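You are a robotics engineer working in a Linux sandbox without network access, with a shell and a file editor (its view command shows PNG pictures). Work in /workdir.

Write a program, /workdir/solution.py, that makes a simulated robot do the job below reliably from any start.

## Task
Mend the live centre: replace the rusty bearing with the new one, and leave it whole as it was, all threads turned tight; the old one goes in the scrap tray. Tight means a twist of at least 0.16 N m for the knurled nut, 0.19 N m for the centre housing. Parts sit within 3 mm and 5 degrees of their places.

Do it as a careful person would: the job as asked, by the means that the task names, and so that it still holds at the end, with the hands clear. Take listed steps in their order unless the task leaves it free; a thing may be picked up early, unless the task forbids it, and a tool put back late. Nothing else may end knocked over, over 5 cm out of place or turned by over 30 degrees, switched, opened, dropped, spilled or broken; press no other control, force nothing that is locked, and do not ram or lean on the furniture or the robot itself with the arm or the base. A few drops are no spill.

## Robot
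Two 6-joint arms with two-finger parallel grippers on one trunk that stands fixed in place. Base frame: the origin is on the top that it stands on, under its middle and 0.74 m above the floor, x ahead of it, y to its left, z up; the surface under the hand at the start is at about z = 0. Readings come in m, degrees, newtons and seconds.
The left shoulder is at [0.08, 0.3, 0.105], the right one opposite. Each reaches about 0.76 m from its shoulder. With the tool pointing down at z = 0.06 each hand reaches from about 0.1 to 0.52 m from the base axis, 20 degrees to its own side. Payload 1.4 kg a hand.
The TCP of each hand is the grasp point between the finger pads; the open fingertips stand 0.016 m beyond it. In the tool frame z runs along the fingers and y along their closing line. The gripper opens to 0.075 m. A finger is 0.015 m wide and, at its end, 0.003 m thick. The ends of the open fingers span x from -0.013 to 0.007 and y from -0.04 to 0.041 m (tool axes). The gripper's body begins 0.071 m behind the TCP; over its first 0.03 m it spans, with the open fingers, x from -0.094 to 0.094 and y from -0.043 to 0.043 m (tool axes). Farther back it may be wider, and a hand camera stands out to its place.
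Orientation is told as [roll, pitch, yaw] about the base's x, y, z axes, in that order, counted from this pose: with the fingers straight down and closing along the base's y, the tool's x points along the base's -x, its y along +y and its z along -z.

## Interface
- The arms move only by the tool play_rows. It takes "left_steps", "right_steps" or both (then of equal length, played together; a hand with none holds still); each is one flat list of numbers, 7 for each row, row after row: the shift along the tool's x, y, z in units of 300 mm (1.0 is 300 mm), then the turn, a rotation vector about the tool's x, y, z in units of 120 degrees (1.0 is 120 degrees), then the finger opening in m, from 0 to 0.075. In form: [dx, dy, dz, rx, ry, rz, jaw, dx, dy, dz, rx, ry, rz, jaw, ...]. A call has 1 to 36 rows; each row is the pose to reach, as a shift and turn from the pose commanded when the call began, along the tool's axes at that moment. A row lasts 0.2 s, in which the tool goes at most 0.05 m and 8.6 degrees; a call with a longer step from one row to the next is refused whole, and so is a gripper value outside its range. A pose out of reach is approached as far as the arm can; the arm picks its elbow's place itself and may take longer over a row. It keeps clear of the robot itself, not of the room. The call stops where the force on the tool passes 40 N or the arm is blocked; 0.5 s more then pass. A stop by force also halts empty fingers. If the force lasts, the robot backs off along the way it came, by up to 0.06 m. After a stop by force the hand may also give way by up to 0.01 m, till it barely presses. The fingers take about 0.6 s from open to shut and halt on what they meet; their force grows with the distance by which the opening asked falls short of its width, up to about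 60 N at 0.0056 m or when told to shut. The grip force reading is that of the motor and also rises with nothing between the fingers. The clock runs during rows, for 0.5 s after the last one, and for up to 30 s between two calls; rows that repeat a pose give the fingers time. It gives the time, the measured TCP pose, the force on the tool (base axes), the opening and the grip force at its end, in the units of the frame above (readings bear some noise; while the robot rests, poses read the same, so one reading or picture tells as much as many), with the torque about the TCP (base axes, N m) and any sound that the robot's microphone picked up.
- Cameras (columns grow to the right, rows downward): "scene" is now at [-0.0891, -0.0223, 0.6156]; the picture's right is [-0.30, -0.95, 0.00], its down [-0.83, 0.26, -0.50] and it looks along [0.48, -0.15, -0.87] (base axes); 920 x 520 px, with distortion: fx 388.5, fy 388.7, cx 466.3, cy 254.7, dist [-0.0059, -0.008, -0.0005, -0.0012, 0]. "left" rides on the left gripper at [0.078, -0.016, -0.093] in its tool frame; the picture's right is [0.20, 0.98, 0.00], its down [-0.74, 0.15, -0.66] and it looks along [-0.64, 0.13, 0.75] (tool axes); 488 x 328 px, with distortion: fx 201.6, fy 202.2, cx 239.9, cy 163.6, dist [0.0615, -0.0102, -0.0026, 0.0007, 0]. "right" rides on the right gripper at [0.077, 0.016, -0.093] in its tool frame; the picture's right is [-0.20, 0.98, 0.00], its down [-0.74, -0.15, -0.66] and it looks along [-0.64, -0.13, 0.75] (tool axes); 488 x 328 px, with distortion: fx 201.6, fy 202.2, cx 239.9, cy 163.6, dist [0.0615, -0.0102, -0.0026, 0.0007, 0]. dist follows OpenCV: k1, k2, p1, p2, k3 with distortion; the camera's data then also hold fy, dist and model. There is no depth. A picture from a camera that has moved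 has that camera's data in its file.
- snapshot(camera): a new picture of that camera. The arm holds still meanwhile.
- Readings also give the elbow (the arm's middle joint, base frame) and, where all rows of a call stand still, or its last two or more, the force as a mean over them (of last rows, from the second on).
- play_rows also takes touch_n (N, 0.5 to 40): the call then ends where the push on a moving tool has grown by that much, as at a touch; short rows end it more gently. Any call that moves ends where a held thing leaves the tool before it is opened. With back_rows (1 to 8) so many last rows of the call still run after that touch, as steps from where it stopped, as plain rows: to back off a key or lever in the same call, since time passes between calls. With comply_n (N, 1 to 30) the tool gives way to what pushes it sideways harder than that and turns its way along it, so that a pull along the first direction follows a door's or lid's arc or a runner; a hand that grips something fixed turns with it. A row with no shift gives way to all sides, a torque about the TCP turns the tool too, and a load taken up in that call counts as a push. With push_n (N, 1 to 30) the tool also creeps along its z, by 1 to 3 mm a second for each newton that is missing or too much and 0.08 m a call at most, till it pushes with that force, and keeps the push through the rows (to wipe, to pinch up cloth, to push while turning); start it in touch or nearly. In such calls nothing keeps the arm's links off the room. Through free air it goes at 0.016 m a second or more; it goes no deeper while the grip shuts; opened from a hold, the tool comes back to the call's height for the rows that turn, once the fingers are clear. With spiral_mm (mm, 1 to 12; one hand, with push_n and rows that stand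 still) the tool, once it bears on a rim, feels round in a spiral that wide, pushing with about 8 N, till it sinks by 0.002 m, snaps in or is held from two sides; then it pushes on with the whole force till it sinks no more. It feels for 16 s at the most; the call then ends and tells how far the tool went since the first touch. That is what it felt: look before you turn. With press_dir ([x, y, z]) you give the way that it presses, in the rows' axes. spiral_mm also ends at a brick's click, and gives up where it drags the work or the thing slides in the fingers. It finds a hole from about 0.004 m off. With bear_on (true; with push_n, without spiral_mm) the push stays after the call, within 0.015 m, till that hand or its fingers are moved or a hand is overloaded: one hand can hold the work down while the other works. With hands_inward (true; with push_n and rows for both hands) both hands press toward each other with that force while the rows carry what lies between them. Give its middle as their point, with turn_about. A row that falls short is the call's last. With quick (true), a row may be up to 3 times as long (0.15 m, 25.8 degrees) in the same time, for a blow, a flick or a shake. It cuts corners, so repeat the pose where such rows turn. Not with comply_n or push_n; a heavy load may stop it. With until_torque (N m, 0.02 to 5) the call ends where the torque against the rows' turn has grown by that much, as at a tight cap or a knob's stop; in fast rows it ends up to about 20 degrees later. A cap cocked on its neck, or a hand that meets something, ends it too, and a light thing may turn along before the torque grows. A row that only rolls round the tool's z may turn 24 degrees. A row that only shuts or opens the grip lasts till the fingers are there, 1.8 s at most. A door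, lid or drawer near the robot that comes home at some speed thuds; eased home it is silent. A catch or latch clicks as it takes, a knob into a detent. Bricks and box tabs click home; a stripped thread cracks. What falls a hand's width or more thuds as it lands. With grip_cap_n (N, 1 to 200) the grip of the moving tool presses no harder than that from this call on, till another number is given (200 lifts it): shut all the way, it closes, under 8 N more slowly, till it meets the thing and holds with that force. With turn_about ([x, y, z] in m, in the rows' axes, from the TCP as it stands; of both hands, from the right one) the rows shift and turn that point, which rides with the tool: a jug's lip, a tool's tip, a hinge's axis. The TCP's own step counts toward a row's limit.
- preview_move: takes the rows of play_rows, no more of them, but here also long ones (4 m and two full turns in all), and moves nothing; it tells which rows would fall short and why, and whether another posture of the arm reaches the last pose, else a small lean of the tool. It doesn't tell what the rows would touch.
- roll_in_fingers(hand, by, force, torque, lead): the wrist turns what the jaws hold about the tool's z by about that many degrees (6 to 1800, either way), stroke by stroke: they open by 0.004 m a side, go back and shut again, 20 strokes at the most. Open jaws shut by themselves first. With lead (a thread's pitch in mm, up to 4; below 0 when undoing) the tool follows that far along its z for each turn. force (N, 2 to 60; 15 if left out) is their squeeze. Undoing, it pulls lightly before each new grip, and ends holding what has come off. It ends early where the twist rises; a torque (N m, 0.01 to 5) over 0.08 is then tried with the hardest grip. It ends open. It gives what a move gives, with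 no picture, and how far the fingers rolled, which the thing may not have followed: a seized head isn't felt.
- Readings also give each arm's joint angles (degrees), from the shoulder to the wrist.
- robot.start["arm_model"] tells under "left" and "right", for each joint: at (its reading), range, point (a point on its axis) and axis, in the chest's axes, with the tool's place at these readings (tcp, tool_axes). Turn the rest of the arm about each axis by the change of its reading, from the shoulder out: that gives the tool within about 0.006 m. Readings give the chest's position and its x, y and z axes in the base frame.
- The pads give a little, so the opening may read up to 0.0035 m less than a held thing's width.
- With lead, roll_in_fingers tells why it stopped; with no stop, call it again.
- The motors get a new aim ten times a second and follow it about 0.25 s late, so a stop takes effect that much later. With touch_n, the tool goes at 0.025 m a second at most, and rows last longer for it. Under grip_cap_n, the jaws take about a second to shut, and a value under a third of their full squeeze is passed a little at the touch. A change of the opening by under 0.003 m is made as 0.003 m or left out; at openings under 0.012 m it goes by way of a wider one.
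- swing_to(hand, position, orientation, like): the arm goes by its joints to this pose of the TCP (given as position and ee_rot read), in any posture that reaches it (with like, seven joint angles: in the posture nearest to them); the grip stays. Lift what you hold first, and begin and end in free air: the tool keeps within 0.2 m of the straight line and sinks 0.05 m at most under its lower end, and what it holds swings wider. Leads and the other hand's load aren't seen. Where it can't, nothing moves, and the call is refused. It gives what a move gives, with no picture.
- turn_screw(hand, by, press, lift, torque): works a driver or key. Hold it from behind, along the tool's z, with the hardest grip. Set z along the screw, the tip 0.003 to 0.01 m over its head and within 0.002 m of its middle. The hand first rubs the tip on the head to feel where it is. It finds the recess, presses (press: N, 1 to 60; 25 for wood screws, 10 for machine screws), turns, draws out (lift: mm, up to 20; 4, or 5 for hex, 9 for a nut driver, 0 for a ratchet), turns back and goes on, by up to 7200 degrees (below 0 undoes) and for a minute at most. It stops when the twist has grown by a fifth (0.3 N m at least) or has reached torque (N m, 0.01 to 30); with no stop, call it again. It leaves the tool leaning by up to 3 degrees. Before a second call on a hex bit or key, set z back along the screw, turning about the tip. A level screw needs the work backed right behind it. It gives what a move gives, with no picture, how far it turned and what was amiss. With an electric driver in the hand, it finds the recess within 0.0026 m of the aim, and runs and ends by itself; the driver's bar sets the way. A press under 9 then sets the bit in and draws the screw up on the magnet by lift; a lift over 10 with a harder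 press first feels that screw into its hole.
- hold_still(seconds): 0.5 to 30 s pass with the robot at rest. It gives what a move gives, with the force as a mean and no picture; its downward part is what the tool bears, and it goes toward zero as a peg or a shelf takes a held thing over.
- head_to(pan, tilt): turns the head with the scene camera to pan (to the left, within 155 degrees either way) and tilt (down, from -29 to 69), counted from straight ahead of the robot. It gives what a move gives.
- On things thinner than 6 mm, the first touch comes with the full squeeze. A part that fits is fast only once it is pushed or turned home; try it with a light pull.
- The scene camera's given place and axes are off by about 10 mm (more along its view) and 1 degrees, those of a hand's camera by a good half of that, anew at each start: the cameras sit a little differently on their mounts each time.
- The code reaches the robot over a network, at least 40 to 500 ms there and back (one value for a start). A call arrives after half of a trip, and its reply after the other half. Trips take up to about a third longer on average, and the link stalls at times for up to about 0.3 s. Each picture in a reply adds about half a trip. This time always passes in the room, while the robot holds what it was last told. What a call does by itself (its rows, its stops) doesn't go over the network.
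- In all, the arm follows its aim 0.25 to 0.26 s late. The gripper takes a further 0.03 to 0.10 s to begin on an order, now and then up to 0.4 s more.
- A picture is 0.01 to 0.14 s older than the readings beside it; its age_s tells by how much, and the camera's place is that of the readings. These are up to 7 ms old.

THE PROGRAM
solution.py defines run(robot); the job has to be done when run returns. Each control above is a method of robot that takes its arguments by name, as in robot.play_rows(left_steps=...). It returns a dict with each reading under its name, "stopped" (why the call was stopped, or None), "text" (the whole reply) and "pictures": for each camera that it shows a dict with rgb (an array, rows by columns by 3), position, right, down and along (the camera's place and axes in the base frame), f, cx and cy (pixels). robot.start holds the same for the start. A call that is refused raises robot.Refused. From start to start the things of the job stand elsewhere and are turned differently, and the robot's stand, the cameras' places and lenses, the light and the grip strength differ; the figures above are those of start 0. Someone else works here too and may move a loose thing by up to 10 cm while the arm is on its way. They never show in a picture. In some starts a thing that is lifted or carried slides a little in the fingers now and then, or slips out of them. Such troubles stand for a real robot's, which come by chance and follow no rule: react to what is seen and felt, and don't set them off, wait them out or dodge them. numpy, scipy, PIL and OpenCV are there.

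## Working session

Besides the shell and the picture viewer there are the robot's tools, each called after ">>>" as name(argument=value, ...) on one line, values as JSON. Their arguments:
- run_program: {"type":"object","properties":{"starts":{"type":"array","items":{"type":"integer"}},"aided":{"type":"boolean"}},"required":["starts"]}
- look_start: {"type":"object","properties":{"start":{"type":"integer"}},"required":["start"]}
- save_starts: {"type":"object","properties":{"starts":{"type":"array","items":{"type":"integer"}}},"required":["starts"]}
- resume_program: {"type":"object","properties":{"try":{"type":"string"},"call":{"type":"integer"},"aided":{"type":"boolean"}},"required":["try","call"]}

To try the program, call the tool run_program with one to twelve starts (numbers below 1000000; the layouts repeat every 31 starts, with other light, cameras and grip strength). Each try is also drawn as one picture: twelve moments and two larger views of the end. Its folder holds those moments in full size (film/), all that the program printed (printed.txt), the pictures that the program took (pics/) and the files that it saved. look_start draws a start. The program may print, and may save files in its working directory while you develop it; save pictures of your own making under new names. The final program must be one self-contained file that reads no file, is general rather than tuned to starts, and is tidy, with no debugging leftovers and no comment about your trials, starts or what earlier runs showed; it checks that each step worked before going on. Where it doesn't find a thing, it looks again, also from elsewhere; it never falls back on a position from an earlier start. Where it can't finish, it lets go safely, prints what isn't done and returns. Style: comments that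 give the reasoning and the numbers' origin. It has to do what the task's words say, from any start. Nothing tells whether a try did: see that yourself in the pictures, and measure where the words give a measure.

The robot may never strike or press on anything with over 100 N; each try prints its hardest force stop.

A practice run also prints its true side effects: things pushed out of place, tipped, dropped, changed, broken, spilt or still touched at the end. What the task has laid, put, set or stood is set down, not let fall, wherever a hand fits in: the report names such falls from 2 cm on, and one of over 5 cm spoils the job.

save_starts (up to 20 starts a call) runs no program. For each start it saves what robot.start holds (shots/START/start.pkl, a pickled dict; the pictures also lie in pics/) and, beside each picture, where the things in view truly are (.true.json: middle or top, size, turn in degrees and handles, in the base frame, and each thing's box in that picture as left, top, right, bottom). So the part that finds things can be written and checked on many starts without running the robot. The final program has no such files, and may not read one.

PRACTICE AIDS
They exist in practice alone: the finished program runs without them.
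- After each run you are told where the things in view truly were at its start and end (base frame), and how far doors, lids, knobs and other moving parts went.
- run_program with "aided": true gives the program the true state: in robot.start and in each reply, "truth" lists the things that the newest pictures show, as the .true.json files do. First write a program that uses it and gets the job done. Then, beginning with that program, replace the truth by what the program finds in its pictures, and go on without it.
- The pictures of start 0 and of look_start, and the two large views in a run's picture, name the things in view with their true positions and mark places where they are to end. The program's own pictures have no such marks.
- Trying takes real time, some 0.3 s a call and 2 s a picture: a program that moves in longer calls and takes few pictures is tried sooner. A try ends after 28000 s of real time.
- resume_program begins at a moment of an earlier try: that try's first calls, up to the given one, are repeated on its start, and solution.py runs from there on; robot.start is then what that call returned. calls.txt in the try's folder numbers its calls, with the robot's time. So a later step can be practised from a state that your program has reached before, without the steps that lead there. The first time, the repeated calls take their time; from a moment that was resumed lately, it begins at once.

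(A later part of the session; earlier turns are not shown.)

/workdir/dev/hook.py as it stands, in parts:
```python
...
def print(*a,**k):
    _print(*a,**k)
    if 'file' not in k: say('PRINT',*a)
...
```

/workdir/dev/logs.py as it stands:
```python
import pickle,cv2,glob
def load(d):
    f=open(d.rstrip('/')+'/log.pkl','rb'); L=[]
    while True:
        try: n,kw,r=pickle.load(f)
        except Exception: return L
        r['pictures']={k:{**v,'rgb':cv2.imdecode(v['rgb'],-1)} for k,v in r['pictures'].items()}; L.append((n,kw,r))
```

```bash
cd /workdir; grep -l "tilt 1[78][0-9] " runs/0[2-5]*_start*/out.txt | while read f; do echo "$f $(grep -o "T [a-z ]* \[[^]]*\] tilt 1[78][0-9]" $f | sed 's/ \[.*//' | sort -u | tr '\n' ',')"; done; python3 - <<'E'
import sys; sys.path.insert(0,'/workdir/dev')
from logs import load
import cv2,numpy as np
L=load('/workdir/runs/050_start135')
ims=[]
for k in (334,349,340,353):
    p=L[k][2]['pictures']['right']['rgb']; print(p.shape)
    ims.append(cv2.resize(p[60:220,160:320],None,fx=4,fy=4,interpolation=cv2.INTER_CUBIC))
cv2.imwrite('/tmp/w/a.png',np.vstack([np.hstack(ims[:2]),np.hstack(ims[2:])])[...,::-1])
E
```

```text
runs/030_start69/out.txt T knurled nut,
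runs/030_start77/out.txt T thrust race,
runs/037_start81/out.txt T knurled nut,
runs/040_start1/out.txt T thrust race,
runs/040_start12/out.txt T brass sleeve,T knurled nut,
runs/040_start5/out.txt T black distance ring,
runs/042_start9/out.txt T black distance ring,T brass sleeve,T knurled nut,
runs/043_start1/out.txt T brass sleeve,
runs/043_start12/out.txt T green seal,
runs/043_start5/out.txt T red bearing,
runs/043_start9/out.txt T black distance ring,
runs/049_start118/out.txt T brass sleeve,
runs/050_start135/out.txt T knurled nut,
(328, 488, 3)
(328, 488, 3)
(328, 488, 3)
(328, 488, 3)
```

View /tmp/w/a.png

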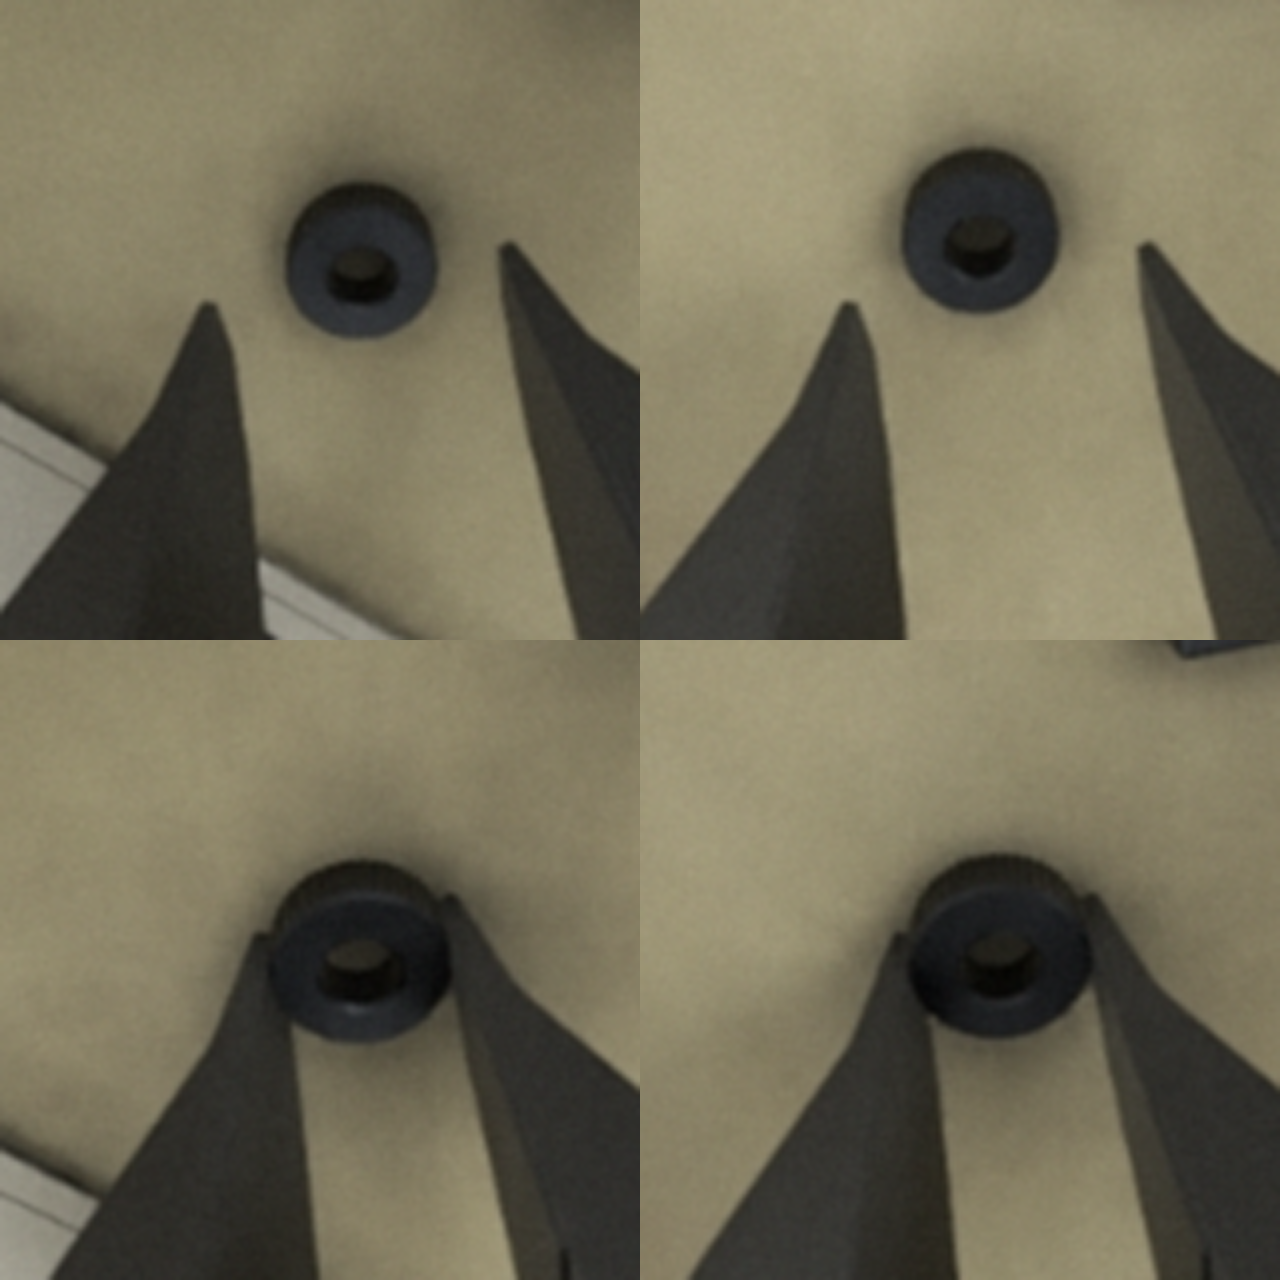

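```bash
cd /workdir; ls; ls runs | tail -30; wc -l dev/src/*.py
```

```text
dev
pics
runs
shots
solution.py
start0
048_start113
048_start114
048_start2
048_start35
048_start61
048_start72
049_start116
049_start117
049_start118
049_start119
049_start120
049_start121
049_start122
049_start123
049_start124
049_start125
049_start126
049_start127
050_start128
050_start129
050_start130
050_start131
050_start132
050_start133
050_start134
050_start135
050_start136
050_start137
050_start138
050_start139
   160 dev/src/a_geometry.py
   239 dev/src/b_arm.py
   158 dev/src/c_space.py
   247 dev/src/d_vision.py
   244 dev/src/e_things.py
   425 dev/src/f_bench.py
   642 dev/src/g_job.py
  2115 total
```

```bash
cd /workdir; cat dev/src/g_job.py
```

```text
from f_bench import *


# ---------------------------------------------------------------- the job

RING_GRIP, HARD_GRIP = 35, 200              # N; 200 lifts the cap
HOUSING_TILT = 35                           # only tilted so far can the hand lift it over the nut
SHANK_HOLD = 0.119                          # the TCP over the housing's rim, when carrying it
SHANK_END = 0.138                           # and when standing it up
TIGHT = 0.26                                # N m: a third more than the 0.19 that is asked
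# Over a thread's last 25 degrees the twist climbs to about 0.38 N m, and there the part seats.  The grip
# is set to slip a little above that, so that no thread can strip.  The pads' friction is about 0.38,
# so a grip of F slips at a twist of 0.38 F times the part's width.
SLIP_TWIST = 0.48


class Job(Bench):

    def __init__(self, robot):
        super().__init__(robot)
        self.steps = [*((part, self.park) for part in (self.housing, self.nut, *self.rings)), (self.rusty, self.scrap),
                      *((part, self.mount) for part in (self.new, *self.rings[::-1], self.nut, self.housing))]

    def mend(self):
        self.map_table()
        self.calibrate(self.arm)
        while self.steps:
            self.carry(*self.steps[0])
            del self.steps[0]
        self.stow(*self.arms)

    def calibrate(self, arm):
        """The first look at the fixture is from beside it, as the hand may still be 2 cm off."""
        foot, ahead = self.on_axis(PLATE_TOP), np.array([-0.065, 0, 0.175])
        for yaws in (np.arange(-90, 91, 10), np.arange(30, 111, 10), np.arange(-110, -29, 10)):
            try:
                self.go(arm, placing(foot, ahead, *self.stance(arm, [foot], ahead, tilts=(10, 0, 20, 30), yaws=yaws, give=15)), rest=1)
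                if arm.camera_share < 0.85:     # the fingers stood before something dark at the start
                    self.find_camera(arm, self.snap(arm.side))
                return self.sight_fixture(arm)
            except Trouble as trouble:
                print(f"Looking again: {trouble}.")
        raise Trouble("the hand camera does not find the fixture")

    def carry(self, part, put):
        """Takes a part from wherever it is and puts it; after any mishap it starts from what it finds."""
        mishap = False
        self.watch()
        for _ in range(30):
            say(f"=== {part.name}: {put.__name__}")  #DEV
            for arm in self.arms:
                arm.span = arm.SPAN if part.spot is None else part.gape
            try:
                if mishap:
                    mishap = False
                    self.recover()
                    self.watch()
                arm = self.scrapper() if put == self.scrap else self.arm
                if put == self.mount and part.mounted and part.sure:
                    return self.tighten(part) if part.turns else None
                if arm.held is part:
                    put(arm, part)
                    if put != self.mount:
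                        return
                elif self.other(arm).held is part:
                    self.park(self.other(arm), part, arm)
                elif part.mounted:
                    self.take_off(part)
                elif part.spot is None:
                    self.find(part)
                elif part is self.housing and part.axis is None:
                    self.take_up_housing(arm, part)
                else:
                    self.take_up(arm, part)
            except (Trouble, self.robot.Refused) as trouble:
                print(f"{part.name.capitalize()}: {trouble}; trying again.")
                mishap = True
                if isinstance(trouble, Missed) or part.spot is not None:    # missed twice, it is not on the shaft
                    part.mounted, part.sure = part.mounted and part.sure, False
                if isinstance(trouble, Cramped) and part.spot is not None:  # it may only have seemed to be there
                    part.lose()
        raise Trouble(f"the {part.name} would not go where it belongs")

    def reaches(self, arm, point, without, tilts=TILTS[:5]):
        """The room that the hand has at this point of the table; as a rule, a nearly upright hand."""
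        points = point[..., None, :] + np.outer([0.002, 0.04], UP)
        return stances(arm, points, TIPS_POINT, self.blocks(arm, without), tilts=tilts)[..., 2]

    def scrapper(self):
        if self.tray is None:
            return self.arm
        return max((self.arm, self.helper), key=lambda arm: min(self.reaches(arm, self.tray[:3] + 0.07 * UP, ["tray"]), 0.02))

    def recover(self):
        """Takes stock after a mishap, and draws the hands up and out of the work."""
        for arm in (a for a in self.arms if a not in self.stowed):
            arm.whim = RANDOM.uniform(-35, 35)      # the next try is not to be the same as this one
            part = arm.held
            over_shaft = arm.at_shaft if part else norm(arm.pose[:2] - self.fixture[:2]) < 0.025
            if part and not arm.has(part, slid=True):
                arm.held, part.sure = None, False
                if over_shaft:
                    part.fall_on_shaft()
                elif part is self.housing:  # it may still stand there, in the hand's way
                    part.spot = arm.pose[:3] * [1, 1, 0]
            elif part:
                self.sight_held(arm, self.look(arm))
                if over_shaft and arm.held_at[2] < SHAFT_TOP + 0.008:   # not clear of it: back down it goes
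                    self.slide_down(arm, part, arm.pose)
                    arm.held = None
                    part.fall_on_shaft()
            if arm.held:
                rise = 0 if over_shaft else 0.04 - arm.held_at[2]
            else:
                housing = self.place_of(self.housing)
                round_housing = housing is not None and norm(arm.pose[:2] - housing[:2]) < 0.04
                arm.grip(max(arm.jaw, 0.055 if over_shaft or round_housing else 0 if arm.jaw else min(arm.opening + 0.012, 0.075)), load=0)
                rise = (0.19 if housing is None else housing[2] + 0.19 if round_housing else 0.16 if over_shaft else 0.06) - arm.pose[2]
            if rise > 0.003:
                arm.line(moved(arm.pose, rise * UP), rest=1)

    # -- on the table

    def take_up(self, wanted, part):
        """Goes for a loose part with the wanted arm, or with the other if that gets at it much better."""
        def access(arm):
            upright, anyhow = (self.reaches(arm, part.spot, [part, "plate"], tilts) - 0.006 * (arm is not wanted) for tilts in (TILTS[:5], TILTS))
            return max(min(upright, 0.008), min(anyhow, 0.004))

        arm = max((wanted, self.other(wanted)), key=access)
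        if not arm.calibrated:
            with suppress(Trouble):         # the look at the part makes up for most of the arm's error
                self.calibrate(arm)
        if part is self.housing:
            self.stand_up(arm, part)
        elif part.axis is not None:
            self.lay_flat(arm, part)
        else:
            self.take_up_ring(arm, part)

    def take_up_ring(self, arm, part):
        tilts = np.add(TILTS, self.least_tilt() if arm is self.arm else 0)
        yaw, tilt, room = stances(arm, part.spot + np.outer([0.002, 0.03], UP), TIPS_POINT, self.blocks(arm, [part]), tilts, face=UP)
        say(f"  stance yaw_rel {wrap(yaw-arm.bearing_to(part.spot)):.0f} tilt {tilt:.0f} room {room*1000:.0f}")  #DEV
        if room < 0.005:                    # about what the hand may be off
            return self.draw_out(arm, part)
        if not self.look_from(arm, part, placing(part.spot + 0.03 * UP, TIPS_POINT, yaw, tilt)):
            return
        # The fingertips go down onto the table, so that they take the ring by its whole height.
        corner = TIP_HALF * abs(sind(tilt))
        low = placing(part.spot + corner * UP, TIPS_POINT, yaw, tilt)
        arm.settle(moved(low, 0.008 * UP), within=0.0025)
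        if arm.touch_down(low) > 0.007:
            raise Trouble("a finger came down on something")
        touched = arm.aim is not None       # else the robot stopped it short
        table = apply(arm.tool, TIPS_POINT[None])[0, 2] - 0.002 - corner
        self.take(arm, part, np.r_[part.spot[:2], table] if touched else part.spot)
        self.sight_taken(arm, 0.0004 if touched else 0.002)
        arm.line(moved(arm.pose, 0.03 * UP))
        self.check_hold(arm)

    def look_from(self, arm, part, pose):
        """Goes over a loose part with the fingers ready for it; tells whether it lies as was thought."""
        self.go(arm, pose, jaw=arm.span, rest=1)
        return self.sight_loose(arm, part)

    def sight_loose(self, arm, part):
        """Finds a part under the hand; tells whether it is near enough to take from here."""
        view, spot, axis, pivot = self.look(arm), part.spot, part.axis, frame(0.7 * part.height * UP)

        def place(values):                  # the hand's slant is known to a degree, so the part seems to lean about where it is taken
            return inverse(view.frame) @ pivot @ nudge(values @ np.eye(5, 6)) @ inverse(pivot)

        seen = match(view, part.shape(), place, [*spot[:2], 0, 0, 0], [0.007, 0.007, 0.0015, 0.015, 0.015], tries=1200)
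        say("  loose", part.name, seen, "off", (seen.values[:3] - spot) * 1000, tint_of(view, part.shape(), place(seen.values)))  #DEV
        near = spot * [1, 1, 0] + lattice(*[np.linspace(-0.015, 0.015, 11)] * 2, [0])
        if not (self.judge(part, view, seen, near, SURE_TUMBLED if axis is None else SURE) or self.spy(part, view)):
            part.lose()
            return False
        return norm(part.spot[:2] - spot[:2]) < 0.012 and (part.axis is None) == (axis is None)

    def find(self, part):
        """Searches the table for a part; if it is not there, it may have fallen onto the shaft."""
        try:
            self.search(lambda view: self.spy(part, view), part.name, self.arm.pose, 0.25 if part is self.housing else 0.16)
        except Trouble:
            part.fall_on_shaft()
            raise

    def draw_out(self, arm, part):
        """Hooks a corner of the shut fingertips into a ring that lies too close to something, and draws it clear."""
        shifts, arm.span = circle(0.04, 0, 12), 0.0
        ways = part.spot + shifts[:, None] * np.array([[0.2], [0.5], [1]]) + 0.001 * UP
        room = distances(ways, self.blocks(arm, [part])).min(-1)
        shift = shifts[np.argmax(room[:, -1] + 2 * room.min(1) + self.reaches(arm, part.spot + shifts, [part]).clip(max=0.015))]
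        face = UP if part.axis is None else part.axis
        bore = (part.waist_height(face) + part.waist - 0.003) * UP
        # The lower corner is the hook.  The camera sees past it when the fingers are drawn back along their length.
        hooks = [TIPS_POINT + [side * TIP_HALF, 0, 0] + np.outer([0, 0, 1], [0.004, 0, 0.032]) for side in (-1, 1)]
        (yaw, tilt, room), hook = max(((stances(arm, part.spot + bore + np.outer([0, 1, 0], shift), hook, self.blocks(arm, [part]),
                                                side * np.array([30, 22, 38]), face=face), hook) for side, hook in zip((-1, 1), hooks)), key=lambda way: way[0][2])
        say(f"  hook yaw_rel {wrap(yaw-arm.bearing_to(part.spot)):.0f} tilt {tilt:.0f} room {room*1000:.0f}")  #DEV
        if room < -arm.berth:
            raise Cramped("the hand has no room to get at it")
        if self.look_from(arm, part, placing(part.spot + bore, hook[2], yaw, tilt)):
            low = placing(part.spot + bore, hook[0], yaw, tilt)
            arm.settle(moved(low, 0.008 * UP))
            arm.touch_down(low, 0.01)
            arm.line(moved(arm.pose, shift - 0.002 * UP), step=0.01)
            arm.line(moved(arm.pose, 0.03 * UP))
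            part.spot, part.axis = (part.spot + shift) * [1, 1, 0], None

    def yaws_across(self, arm, part, point):
        """The yaws, counted from the arm's line to that point, at which the fingers close square to a part's axis."""
        yaws = np.arange(-115, 116, 5)
        return yaws[part.askew(arm.bearing_to(point) + yaws) < 0.13]

    def lay_flat(self, arm, part):
        """Takes a ring that leans or stands on its edge across its level diameter, and puts it where it falls flat."""
        def tips(over):
            return part.spot + (max(part.waist_height(part.axis) - 0.006, 0.003) + over) * UP

        # Taken with a tilt, it can be turned farther toward level.
        yaw, tilt, room = stances(arm, np.array([tips(0), tips(0.04)]), TIPS_POINT, self.blocks(arm, [part, "plate"]), (-15, *TILTS),
                                  self.yaws_across(arm, part, part.spot), face=part.axis)
        say(f"  lay flat yaw_rel {wrap(yaw-arm.bearing_to(part.spot)):.0f} tilt {tilt:.0f} room {room*1000:.0f}")  #DEV
        if room < 0.002:
            return self.draw_out(arm, part)
        if self.look_from(arm, part, placing(tips(0.04), TIPS_POINT, yaw, tilt)) and part.askew(yaw) < 0.35:
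            arm.settle(placing(tips(0.02), TIPS_POINT, yaw, tilt), 0.003)
            arm.settle(placing(tips(0), TIPS_POINT, yaw, tilt))
            lean = atand(-about(2, yaw)[:, 0] @ part.axis, part.axis[2])
            R = about(2, yaw) @ about(1, (tilt - lean + 84) % 180 - 84 - tilt)     # either face may count as its top
            self.take(arm, part, part.spot + part.waist_height(part.axis) * UP - part.waist * R[:, 2], R)
            arm.line(moved(arm.pose, 0.04 * UP))
            self.check_hold(arm)
            self.park(arm, part)
            part.sure = False

    def stand_up(self, arm, part):
        """Lifts the lying housing by the end of its shank, so lightly held that it swings upright between the pads."""
        def shank(z):
            return (part.spot + (SHANK_END - part.waist) * part.axis) * [1, 1, 0] + z * UP

        way = [shank(part.radius), shank(SHANK_END + 0.05)]
        yaw, tilt = self.stance(arm, way, TCP, [part], tilts=TILTS[:7], yaws=self.yaws_across(arm, part, way[0]), give=12)
        if self.look_from(arm, part, np.r_[part.spot + 0.17 * UP, yaw, tilt]) and part.askew(yaw) < 0.25:
            arm.line(np.r_[shank(0.07), yaw, tilt])
            arm.settle(np.r_[shank(part.radius), yaw, tilt])
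            arm.grip(0.0, grip_cap_n=30)
            if abs(arm.opening - 2 * part.SHANK) > 0.004:
                raise Missed("the fingers are not round its shank")
            stands = np.r_[shank(SHANK_END), yaw, tilt]
            arm.line(moved(stands, 0.015 * UP), step=0.01, load=part.weight, rest=3)    # hanging free, it comes plumb
            arm.line(moved(stands, 0.004 * UP), step=0.004, load=0, rest=2)
            part.spot, part.axis, part.sure = stands[:3] * [1, 1, 0], None, False
            arm.grip(part.gape)
            arm.line(moved(arm.pose, 0.055 * UP))

    def take_up_housing(self, arm, part):
        way = part.spot + SHANK_HOLD * UP + LIFT
        yaw, tilt = self.stance(arm, way, DRAWN_BACK, [part], tilts=(HOUSING_TILT,), give=10)
< truncated lines 263-370 >
...pose(self, arm):
        return np.r_[arm.pose[:4], level_tilt(arm)]

    def lift_off(self, part, above):
        """Takes a ring, or unscrews and takes the housing, and lifts it a little to feel that it is free."""
        arm, raise_by, misses = self.arm, 0.0, 0
        # A ring that fell may hang anywhere from the shaft's shoulder down.
        hangs = [] if part.sure or part.turns else list(np.arange(SHOULDER, part.seat + part.height - 0.001, -0.015))
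        for _ in range(7 + len(hangs)):
            if part.turned < part.turns:
                self.reach_round(part)
                self.unscrew(part, part.turns + 0.25)
                part.turned = part.turns
            at = self.on_axis(hangs[0]) if hangs else self.place_of(part) + raise_by * UP
            if part is self.housing:
                hold = placing(at + SHANK_HOLD * UP, TCP, above[3], HOUSING_TILT)
                arm.grip(0.05)
                arm.line(np.r_[arm.pose[:3], above[3], arm.pose[4]])
            else:                           # the tips stay just clear of the ring below, which may be wider
                hold = placing(at + 0.0025 * UP, TIPS_POINT, *above[3:])
            arm.line(hold, jaw=max(arm.jaw, 0.05), rest=1)
            if part is self.housing:        # tilted so far, the camera looks over the fixture
                shift = self.sight_mounted(part, self.look(arm))
                part.shift = np.zeros(3) if shift is None else shift
                at, hold = at + part.shift, moved(hold, part.shift)
            else:
                self.sight_fixture(arm)
            arm.settle(hold)
            try:
                self.take(arm, part, at)
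            except Trouble as trouble:      # too wide is the ring below, too narrow the bare shaft
                if not hangs:
                    raise_by += -0.002 if isinstance(trouble, Missed) else 0.002
                    misses += isinstance(trouble, Missed)
                if misses == 2:
                    raise
                hangs = hangs[1:]
                arm.grip(0.05)
                continue
            # A thread catches again at the least turn forward, so it is turned back as it is lifted.
            lifted = moved(hold, 0.009 * UP, yaw=15 if part.turns else 0)
            arm.line(lifted, step=0.003, load=part.weight, rest=1)
            self.check_hold(arm)
            if lifted[2] - arm.pose[2] < 0.005:
                return
            arm.held, part.mounted, part.turned = None, True, max(part.turns - 0.5, 0)
            arm.grip(0.05, load=0)
        raise Trouble("it does not come off")

    def wind_off(self, part):
        """A nut that is let go at the end of its thread may spring off, so its last strokes pull it."""
        arm = self.arm
        self.reach_round(part)
        low, high, tilt = self.unscrew(part, part.turns - 0.45)
        while part.turned < 2 * part.turns:
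            self.wind(part, low, tilt)
            at = self.place_of(part)
            self.take(arm, part, at)
            arm.line(moved(arm.pose, 0.008 * UP), step=0.004)
            turned = self.turn(part, high, tilt, 0.008, pace=15, rest=1)
            self.check_hold(arm)
            say("  pulled", (arm.held_at - at) * 1000)  #DEV
            if arm.held_at[2] - at[2] > 0.005 + turned * PITCH / 2:
                return
            arm.held, part.mounted = None, True
            arm.grip(0.05)
        raise Trouble("it does not come off")

    def mount(self, arm, part):
        arm.whim, glanced = 0, np.zeros(3)
        # Where it strikes the shaft's end, the next tries go round about what the camera says, and
        # against the way in which a ring glanced off.  The housing yields with the wrist, whichever side strikes.
        for aside in np.r_[np.zeros((2, 3)), circle(0.1 * part.radius, 0, 3), circle(0.18 * part.radius, 0, 5)]:
            level = self.hover(arm, part)
            if level is None:
                break
            target = self.seeming_axis(part, SHAFT_TOP) + aside - 0.4 * glanced
            arm.plumb(arm.grasp[:3, 3], target, 0.006 if part is self.nut else 0.01)
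            self.check_hold(arm)
            glanced = np.clip(arm.held_at - target, -0.004, 0.004) * [1, 1, 0] * (part is not self.housing)
            say("  dipped to", (arm.held_at - self.seeming_axis(part, SHAFT_TOP)) * 1000)  #DEV
            if self.start_thread(arm) if part is self.nut else (
                    arm.held_at[2] < target[2] - 0.004 and self.slide_down(arm, part, level)):
                if not part.turns:
                    self.gauge(arm)
                part.mounted, part.turned = True, part.turns
                return self.let_go(arm, 0 if part.turns else SHAFT_TOP + 0.016 + TIP - arm.pose[2])
            print(f"The {part.name} did not go on; trying again.")
            arm.line(moved(level, 0.002 * UP, yaw=10 if part.turns else 0), step=0.012)
            self.check_hold(arm)
        self.park(arm, part)                # it sits badly in the fingers, and is taken afresh

    def hover(self, arm, part):
        """Holds a part 9 mm over the shaft; gives the pose that has it level there, if there is one."""
        for _ in range(3):
            tilt = level_tilt(arm)
            ends = [self.seeming_axis(part, z) for z in (part.seat + part.turns * PITCH, SHAFT_TOP + 0.009)]
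            try:
                level = placing(ends[1], arm.grasp[:3, 3], *self.stance(arm, ends, arm.grasp[:3, 3], ["shaft"], tilts=(tilt,), give=4))
            except Trouble as trouble:
                print(f"Held like this, {trouble}.")
                return None
            dip = atand(0.01, norm(self.fixture[:2] - arm.base))    # the shoulder tips it so far on the way down
            above = placing(ends[1], arm.grasp[:3, 3], level[3], tilt + dip)
            if not arm.at_shaft:
                self.go(arm, moved(above, 0.006 * UP))
            arm.at_shaft = True
            arm.line(above, rest=2)
            self.check_hold(arm)
            self.sight_held(arm, self.look(arm) if part is self.housing else self.sight_fixture(arm))
            off = arm.held_at - ends[1]
            if norm(off[:2]) < 0.005 and abs(off[2]) < 0.0035 and abs(level_tilt(arm) - tilt) < 3:
                break
        return placing(ends[1], arm.grasp[:3, 3], *level[3:])

    def slide_down(self, arm, part, level):
        """Lowers a part that is round the shaft; tells whether it has got to its seat."""
        def at(z):
            return placing(self.seeming_axis(part, z), arm.grasp[:3, 3], *level[3:])

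        def gets_to(z, within):
            """It may catch on an edge, and is then wriggled round."""
            for wriggle in (0.002, 0.0035, 0):
                self.check_hold(arm)
                say(f"  stage {z:.3f} residual {(arm.pose-at(z))[:3]*1000}")  #DEV
                if arm.pose[2] - at(z)[2] < within:
                    return True
                if wriggle:
                    pushing = at(max(arm.held_at[2] - 0.008, z - 0.004))
                    arm.follow([moved(pushing, by) for by in circle(wriggle, 0, 11, 0, 450)] + [pushing, at(z - 0.002)], rest=1)
            return False

        seat = part.seat + part.turns * PITCH
        # Short stages keep the push small if it jams: the arm gives about 1 mm for each newton.
        for z in np.arange(arm.held_at[2] - 0.018, seat + 0.004, -0.02):
            arm.line(at(z), step=0.008, rest=1)
            if not gets_to(z, 0.007):
                return False
        arm.touch_down(at(seat), 0.012)
        return gets_to(seat, 0.005)

    def start_thread(self, arm):
        """Turns the nut forward under the push that it has; if it has caught, a light pull does not lift it."""
        arm.line(moved(arm.pose, -0.003 * UP, yaw=-45))
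        low = arm.pose
        arm.line(moved(low, 0.007 * UP), rest=1)
        self.check_hold(arm)
        say(f"  pull: rose {(arm.pose[2]-low[2])*1000:.1f}")  #DEV
        return arm.pose[2] - low[2] < 0.002

    # -- threads

    def hold_height(self, part):
        """The TCP's height for turning: low on the housing's shank, on nearly all of the nut."""
        return part.seat + np.clip(part.turned, 0, part.turns) * PITCH + (0.114 if part is self.housing else 0.001 + TIP)

    def swing(self, part):
        """The widest clear range of yaw for turning a part, and the tilt for it."""
        arm, yaws, best = self.arm, np.arange(-125, 126, 5), (0, 0, 0, 0)
        heights = self.hold_height(part) + PITCH * (np.array([[0], [part.turns + 1]]) - part.turned)
        # Close to its base the arm cannot hold the hand quite upright; a lean costs less than short strokes.
        for tilt, lean in lattice((0, 8, 16, 24) if part is self.housing else (0, 5, 10), (0.5, 2, 3.5)):
            poses = stack(*self.fixture[:2], heights, arm.bearing_to(self.fixture) + yaws, tilt)
            clear = (clearance(arm, poses, self.blocks(arm, ["shaft"]), lean) > 0.008).all(0)
            for run in np.split(np.arange(len(yaws)), np.flatnonzero(np.diff(clear)) + 1):
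                if clear[run[0]]:
                    low, high = yaws[run[[0, -1]]]
                    best = max(best, (min(high - low, 150) - 2 * tilt - 30 * (lean - 0.5), low, high, tilt))
        say("  swing", np.array(best))  #DEV
        if best[0] < 20:
            raise Trouble("the hand has no room to turn it")
        return best[1:]

    def sweep_to(self, part, yaw, tilt, rise=0.0, pace=23):
        """Rows that turn the hand about the shaft, to a yaw that is counted from the arm's line."""
        here, bearing = self.arm.pose, self.arm.bearing_to(self.fixture)
        there = np.r_[self.on_axis(self.hold_height(part) + rise), bearing + yaw, tilt]
        here[3] = bearing + wrap(here[3] - bearing)
        n = int(norm((there - here)[3:]) / pace + norm((there - here)[:3]) / 0.02) + 1
        return here + np.r_[np.arange(1, n), n - 0.25, n][:, None] / n * (there - here)

    def wind(self, part, yaw, tilt):
        """Opens the fingers and turns them back round the part."""
        arm, rows = self.arm, self.sweep_to(part, yaw, tilt)
        arm.follow(rows, jaw=part.width + 0.018, rest=1)
        say("  wound off", (arm.pose - rows[-1])[:3] * 1000)  #DEV
        arm.settle(rows[-1], 0.004)

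    def turn(self, part, yaw, tilt, rise=0.0, pace=23, **options):
        """Turns the gripped part; gives the turns that the hand made."""
        arm, bearing = self.arm, self.arm.bearing_to(self.fixture)
        first, before = wrap(arm.pose[3] - bearing), part.turned
        part.turned += (yaw - first) / 360
        rows = self.sweep_to(part, yaw, tilt, rise, pace)
        rows[:, :3] = rows[-1, :3]          # on the axis from the first row on
        done = arm.follow(rows, **options)
        turned = wrap(arm.pose[3] - bearing) - first
        part.turned = before + (turned - np.clip(turned, -3, 3)) / 360      # 3 degrees go in wind-up
        say(f"  stroke turned {part.turned:.2f} by {turned:.0f}", arm.stopped)  #DEV
        if not arm.has(part) or not done and "torque" not in arm.stopped:
            raise Trouble("the fingers lost it in turning")
        return part.turned - before

    def stroke(self, part, first, last, tilt, grip, **options):
        """Winds to the first yaw, grips and turns to the last; tells whether the twist stopped it."""
        self.wind(part, first, tilt)
        self.arm.shut_on(part, grip)
        self.turn(part, last, tilt, **options)
        return "torque" in self.arm.stopped

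    def reach_round(self, part):
        """Lowers the open fingers round a threaded part, and looks at the fixture."""
        arm = self.arm
        if norm(arm.pose[:2] - self.fixture[:2]) > 0.02:
            self.go(arm, self.over_shaft(part), jaw=0.055)
        low, high, tilt = self.swing(part)
        yaw = arm.bearing_to(self.fixture) + np.clip(0, low, high)
        arm.line(np.r_[self.on_axis(self.hold_height(part)), yaw, tilt], jaw=max(arm.jaw, 0.05), rest=1)
        self.sight_fixture(arm)

    def unscrew(self, part, until):
        """Undoes a thread up to so many turns; gives the swing."""
        low, high, tilt = self.swing(part)
        while part.turned < until - 0.05:
            self.stroke(part, max(low, high - 360 * (until - part.turned) - 3), high, tilt, HARD_GRIP)
        return low, high, tilt

    def drive_home(self, part, first, tilt, grip):
        """A slow stroke finds where the twist rises; 14 degrees more then seat the part.  Tells whether it rose."""
        rose = self.stroke(part, first, first - 40, tilt, grip, pace=3, until_torque=TIGHT)
        if rose:
            self.turn(part, wrap(self.arm.pose[3] - self.arm.bearing_to(self.fixture)) - 14, tilt, pace=3, rest=1)
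        return rose

    def tighten(self, part):
        """Runs a part down until the twist stops the hand.  A fast stroke overshoots and springs back, so it is not the last."""
        self.reach_round(part)
        arm, (low, high, tilt) = self.arm, self.swing(part)
        grip, stops = SLIP_TWIST / (0.38 * part.width) + 3, 0           # the grip comes out 3 N under its cap
        for _ in range(int((max(part.turned, 0) + 2.5) * 360 / (high - low)) + 3):      # a thread may catch late
            stopped = (self.stroke(part, high, low, tilt, grip * (1.3 if part.turned < -1 else 1), until_torque=TIGHT)
                       and self.drive_home(part, min((low + high) / 2 + 27, high), tilt, grip))
            stops = stops + 1 if stopped else 0
            # A side load may hide 0.15 N m of the twist from the reading, so three stops running count as well.
            twist, tight = arm.twist, stopped and (arm.twist > TIGHT or stops == 3)
            if tight:
                break
        arm.grip(0.05)
        self.reach_round(part)
        if not tight or part.turned > 1.7:  # 2.5 mm short of its seat
            part.turned = part.turned if tight else part.turns
            part.sure = False
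            raise Trouble("it sticks on its thread" if tight else "it turns without getting tight")
        part.turned = 0
        arm.line(np.r_[self.on_axis(0.237 if part is self.housing else 0.158), arm.pose[3:]])
        print(f"The {part.name} is tight: it stood a twist of {twist:.2f} N m.")

    def give_up(self, trouble):
        print(f"Stopped: {trouble}. Not done:", ", ".join(f"{put.__name__} the {part.name}" for part, put in self.steps) or "folding the arms")
        for step in (self.recover, lambda: [self.park(arm, arm.held) for arm in self.arms if arm.held], lambda: self.stow(*self.arms)):
            try:
                step()
            except (Trouble, self.robot.Refused) as further:
                print(f"In letting go: {further}.")


def run(robot):
    job = Job(robot)
    try:
        job.mend()
        print("The live centre is mended.")
    except Exception as trouble:            # whatever went wrong, the hands are to be left empty and clear
        job.give_up(trouble)
```

```bash
cd /workdir; sed -n 255,375p dev/src/g_job.py
```

```text
            arm.line(moved(stands, 0.004 * UP), step=0.004, load=0, rest=2)
            part.spot, part.axis, part.sure = stands[:3] * [1, 1, 0], None, False
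            arm.grip(part.gape)
            arm.line(moved(arm.pose, 0.055 * UP))

    def take_up_housing(self, arm, part):
        way = part.spot + SHANK_HOLD * UP + LIFT
        yaw, tilt = self.stance(arm, way, DRAWN_BACK, [part], tilts=(HOUSING_TILT,), give=10)
        if not self.look_from(arm, part, placing(way[2], DRAWN_BACK[2], yaw, tilt)):
            return
        part.sure = True
        for _ in range(2):
            arm.settle(placing(part.spot + SHANK_HOLD * UP, TCP, yaw, tilt))
            if not self.sight_loose(arm, part):
                raise Trouble("it is not between the fingers")
            if norm(arm.pose[:2] - part.spot[:2]) < 0.0025:
                break
        self.take(arm, part, part.spot)
        arm.line(moved(arm.pose, 0.04 * UP), step=0.012, load=part.weight, rest=1)
        self.check_hold(arm)

    def take(self, arm, part, at, R=None):
        """Shuts the fingers on a part that stands at that place, or leans there with these axes."""
        arm.shut_on(part, HARD_GRIP if part is self.housing else RING_GRIP)
        arm.grasp = inverse(arm.tool) @ frame(at, about(2, arm.pose[3]) if R is None else R)
        arm.grasp[1, 3] = 0                 # the fingers centre it
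        arm.held, arm.taken, arm.pinch, arm.at_shaft = part, arm.grasp, arm.opening, part.mounted
        part.pick_up()

    def park(self, arm, part, taker=None):
        """Puts a part on the table, where the taker (if it is the other arm) can get at it too."""
        for _ in range(4):
            if part is self.housing:
                spot, tilts = self.housing_spot(arm, level_tilt(arm)), (level_tilt(arm),)
            else:
                spot = self.ring_spots({arm, taker or arm})[0]
                tilts = [tilt for tilt in (level_tilt(arm), *TILTS) if abs(tilt - level_tilt(arm)) < 51]    # steeper, it stays on its edge
            yaw, tilt = self.stance(arm, spot + np.outer([0.002, 0.06], UP), arm.grasp[:3, 3], tilts=tilts)
            self.go(arm, placing(spot + 0.06 * UP, arm.grasp[:3, 3], yaw, tilt), rest=1)
            view = self.look(arm)
            self.sight_held(arm, view)
            if part is self.housing:
                tilt = level_tilt(arm)
                break
            if self.is_bare(arm, view, spot):
                break
            self.free = self.free[norm(self.free - spot) > 0.04]        # something has been put there
        self.set_down(arm, part, spot, yaw, tilt)

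    def scrap(self, arm, part):
        for _ in range(4):
            if self.tray is None:
                self.search(self.spy_tray, "scrap tray", self.fixture)
            floor = self.tray[:3] + TRAY_FLOOR * UP
            yaw, tilt = self.stance(arm, floor + np.outer([0.005, 0.11], UP), arm.grasp[:3, 3], ["tray"], tilts=(level_tilt(arm), *TILTS))
            self.go(arm, placing(floor + 0.11 * UP, arm.grasp[:3, 3], yaw, tilt), rest=1)
            expected, view = self.tray, self.look(arm)
            if not self.spy_tray(view):
                self.search(self.spy_tray, "scrap tray", expected)
            elif norm(self.tray[:2] - expected[:2]) < 0.02:
                return self.set_down(arm, part, self.tray[:3] + TRAY_FLOOR * UP, yaw, tilt)
        raise Trouble("the tray is not where it seemed to be")

    def set_down(self, arm, part, spot, yaw, tilt):
        askew = part.radius * abs(sind(tilt - level_tilt(arm)))
        low = placing(spot + askew * UP, arm.grasp[:3, 3], yaw, tilt)
        arm.line(moved(low, 0.014 * UP), rest=1)
        if part is self.housing:
            # Pushed down, it would tip with the soft wrist; so the arm only ceases to bear it.  That lowers it by 8 mm.
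            arm.line(moved(low, 0.006 * UP), step=0.004, rest=1)
            say("  before unloading", (arm.pose - low)[:3] * 1000)  #DEV
            arm.line(moved(low, 0.004 * UP), load=0, rest=2)
            over = arm.pose[2] - low[2]
            say("  unloaded", (arm.pose - low)[:3] * 1000)  #DEV
        else:
            over = arm.touch_down(low, 0.022)
        self.check_hold(arm)
        if over > (0.014 if part in (self.rusty, self.housing) else 0.009):     # their heights are less well known
            self.free = self.free[norm(self.free - spot) > 0.04]
            arm.line(moved(arm.pose, 0.03 * UP), load=part.weight)
            raise Trouble("it came down on something")
        part.spot = arm.held_at - askew * UP
        if part is self.rusty:              # fingers that open on the tray's floor would drag it
            arm.line(moved(arm.pose, 0.002 * UP), rest=1)
        self.let_go(arm, part.height + 0.035 - SHANK_HOLD if part is self.housing else 0.035)

    def let_go(self, arm, rise):
        part, arm.held = arm.held, None
        arm.grip(part.width + (0.035 if part is self.housing else 0.014), load=0)
        if rise:
            arm.line(moved(arm.pose, rise * UP))

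    # -- on the shaft

    def over_shaft(self, part):
        """The pose from which the fingers go straight down round a part on the shaft."""
        arm = self.arm
        arm.whim = 0                        # the camera is gauged for one view of the shaft
        if part is self.housing:
            heights = part.seat + SHANK_HOLD + np.array([0, 0.1])
            yaw, _ = self.stance(arm, [self.on_axis(z) for z in heights], TCP, ["shaft"], tilts=(HOUSING_TILT,))
            return np.r_[self.on_axis(0.237), yaw, 15]
        yaw, tilt = self.stance(arm, [self.on_axis(part.seat), self.on_axis(0.135)], TIPS_POINT, ["shaft"], tilts=(self.least_tilt(),), give=5)
        return placing(self.on_axis(0.142), TIPS_POINT, yaw, tilt)

    def take_off(self, part):
        arm, above = self.arm, self.over_shaft(part)
        self.go(arm, above, jaw=0.06 if part is self.housing else 0.05)
        if part is self.nut:
            self.wind_off(part)
        else:
            self.lift_off(part, above)
        arm.line(placing(self.seeming_axis(part, SHAFT_TOP + 0.014), arm.grasp[:3, 3], *self.level_pose(arm)[3:]), step=0.015)
        self.check_hold(arm)

    def level_pose(self, arm):
        return np.r_[arm.pose[:4], level_tilt(arm)]

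    def lift_off(self, part, above):
        """Takes a ring, or unscrews and takes the housing, and lifts it a little to feel that it is free."""
        arm, raise_by, misses = self.arm, 0.0, 0
```

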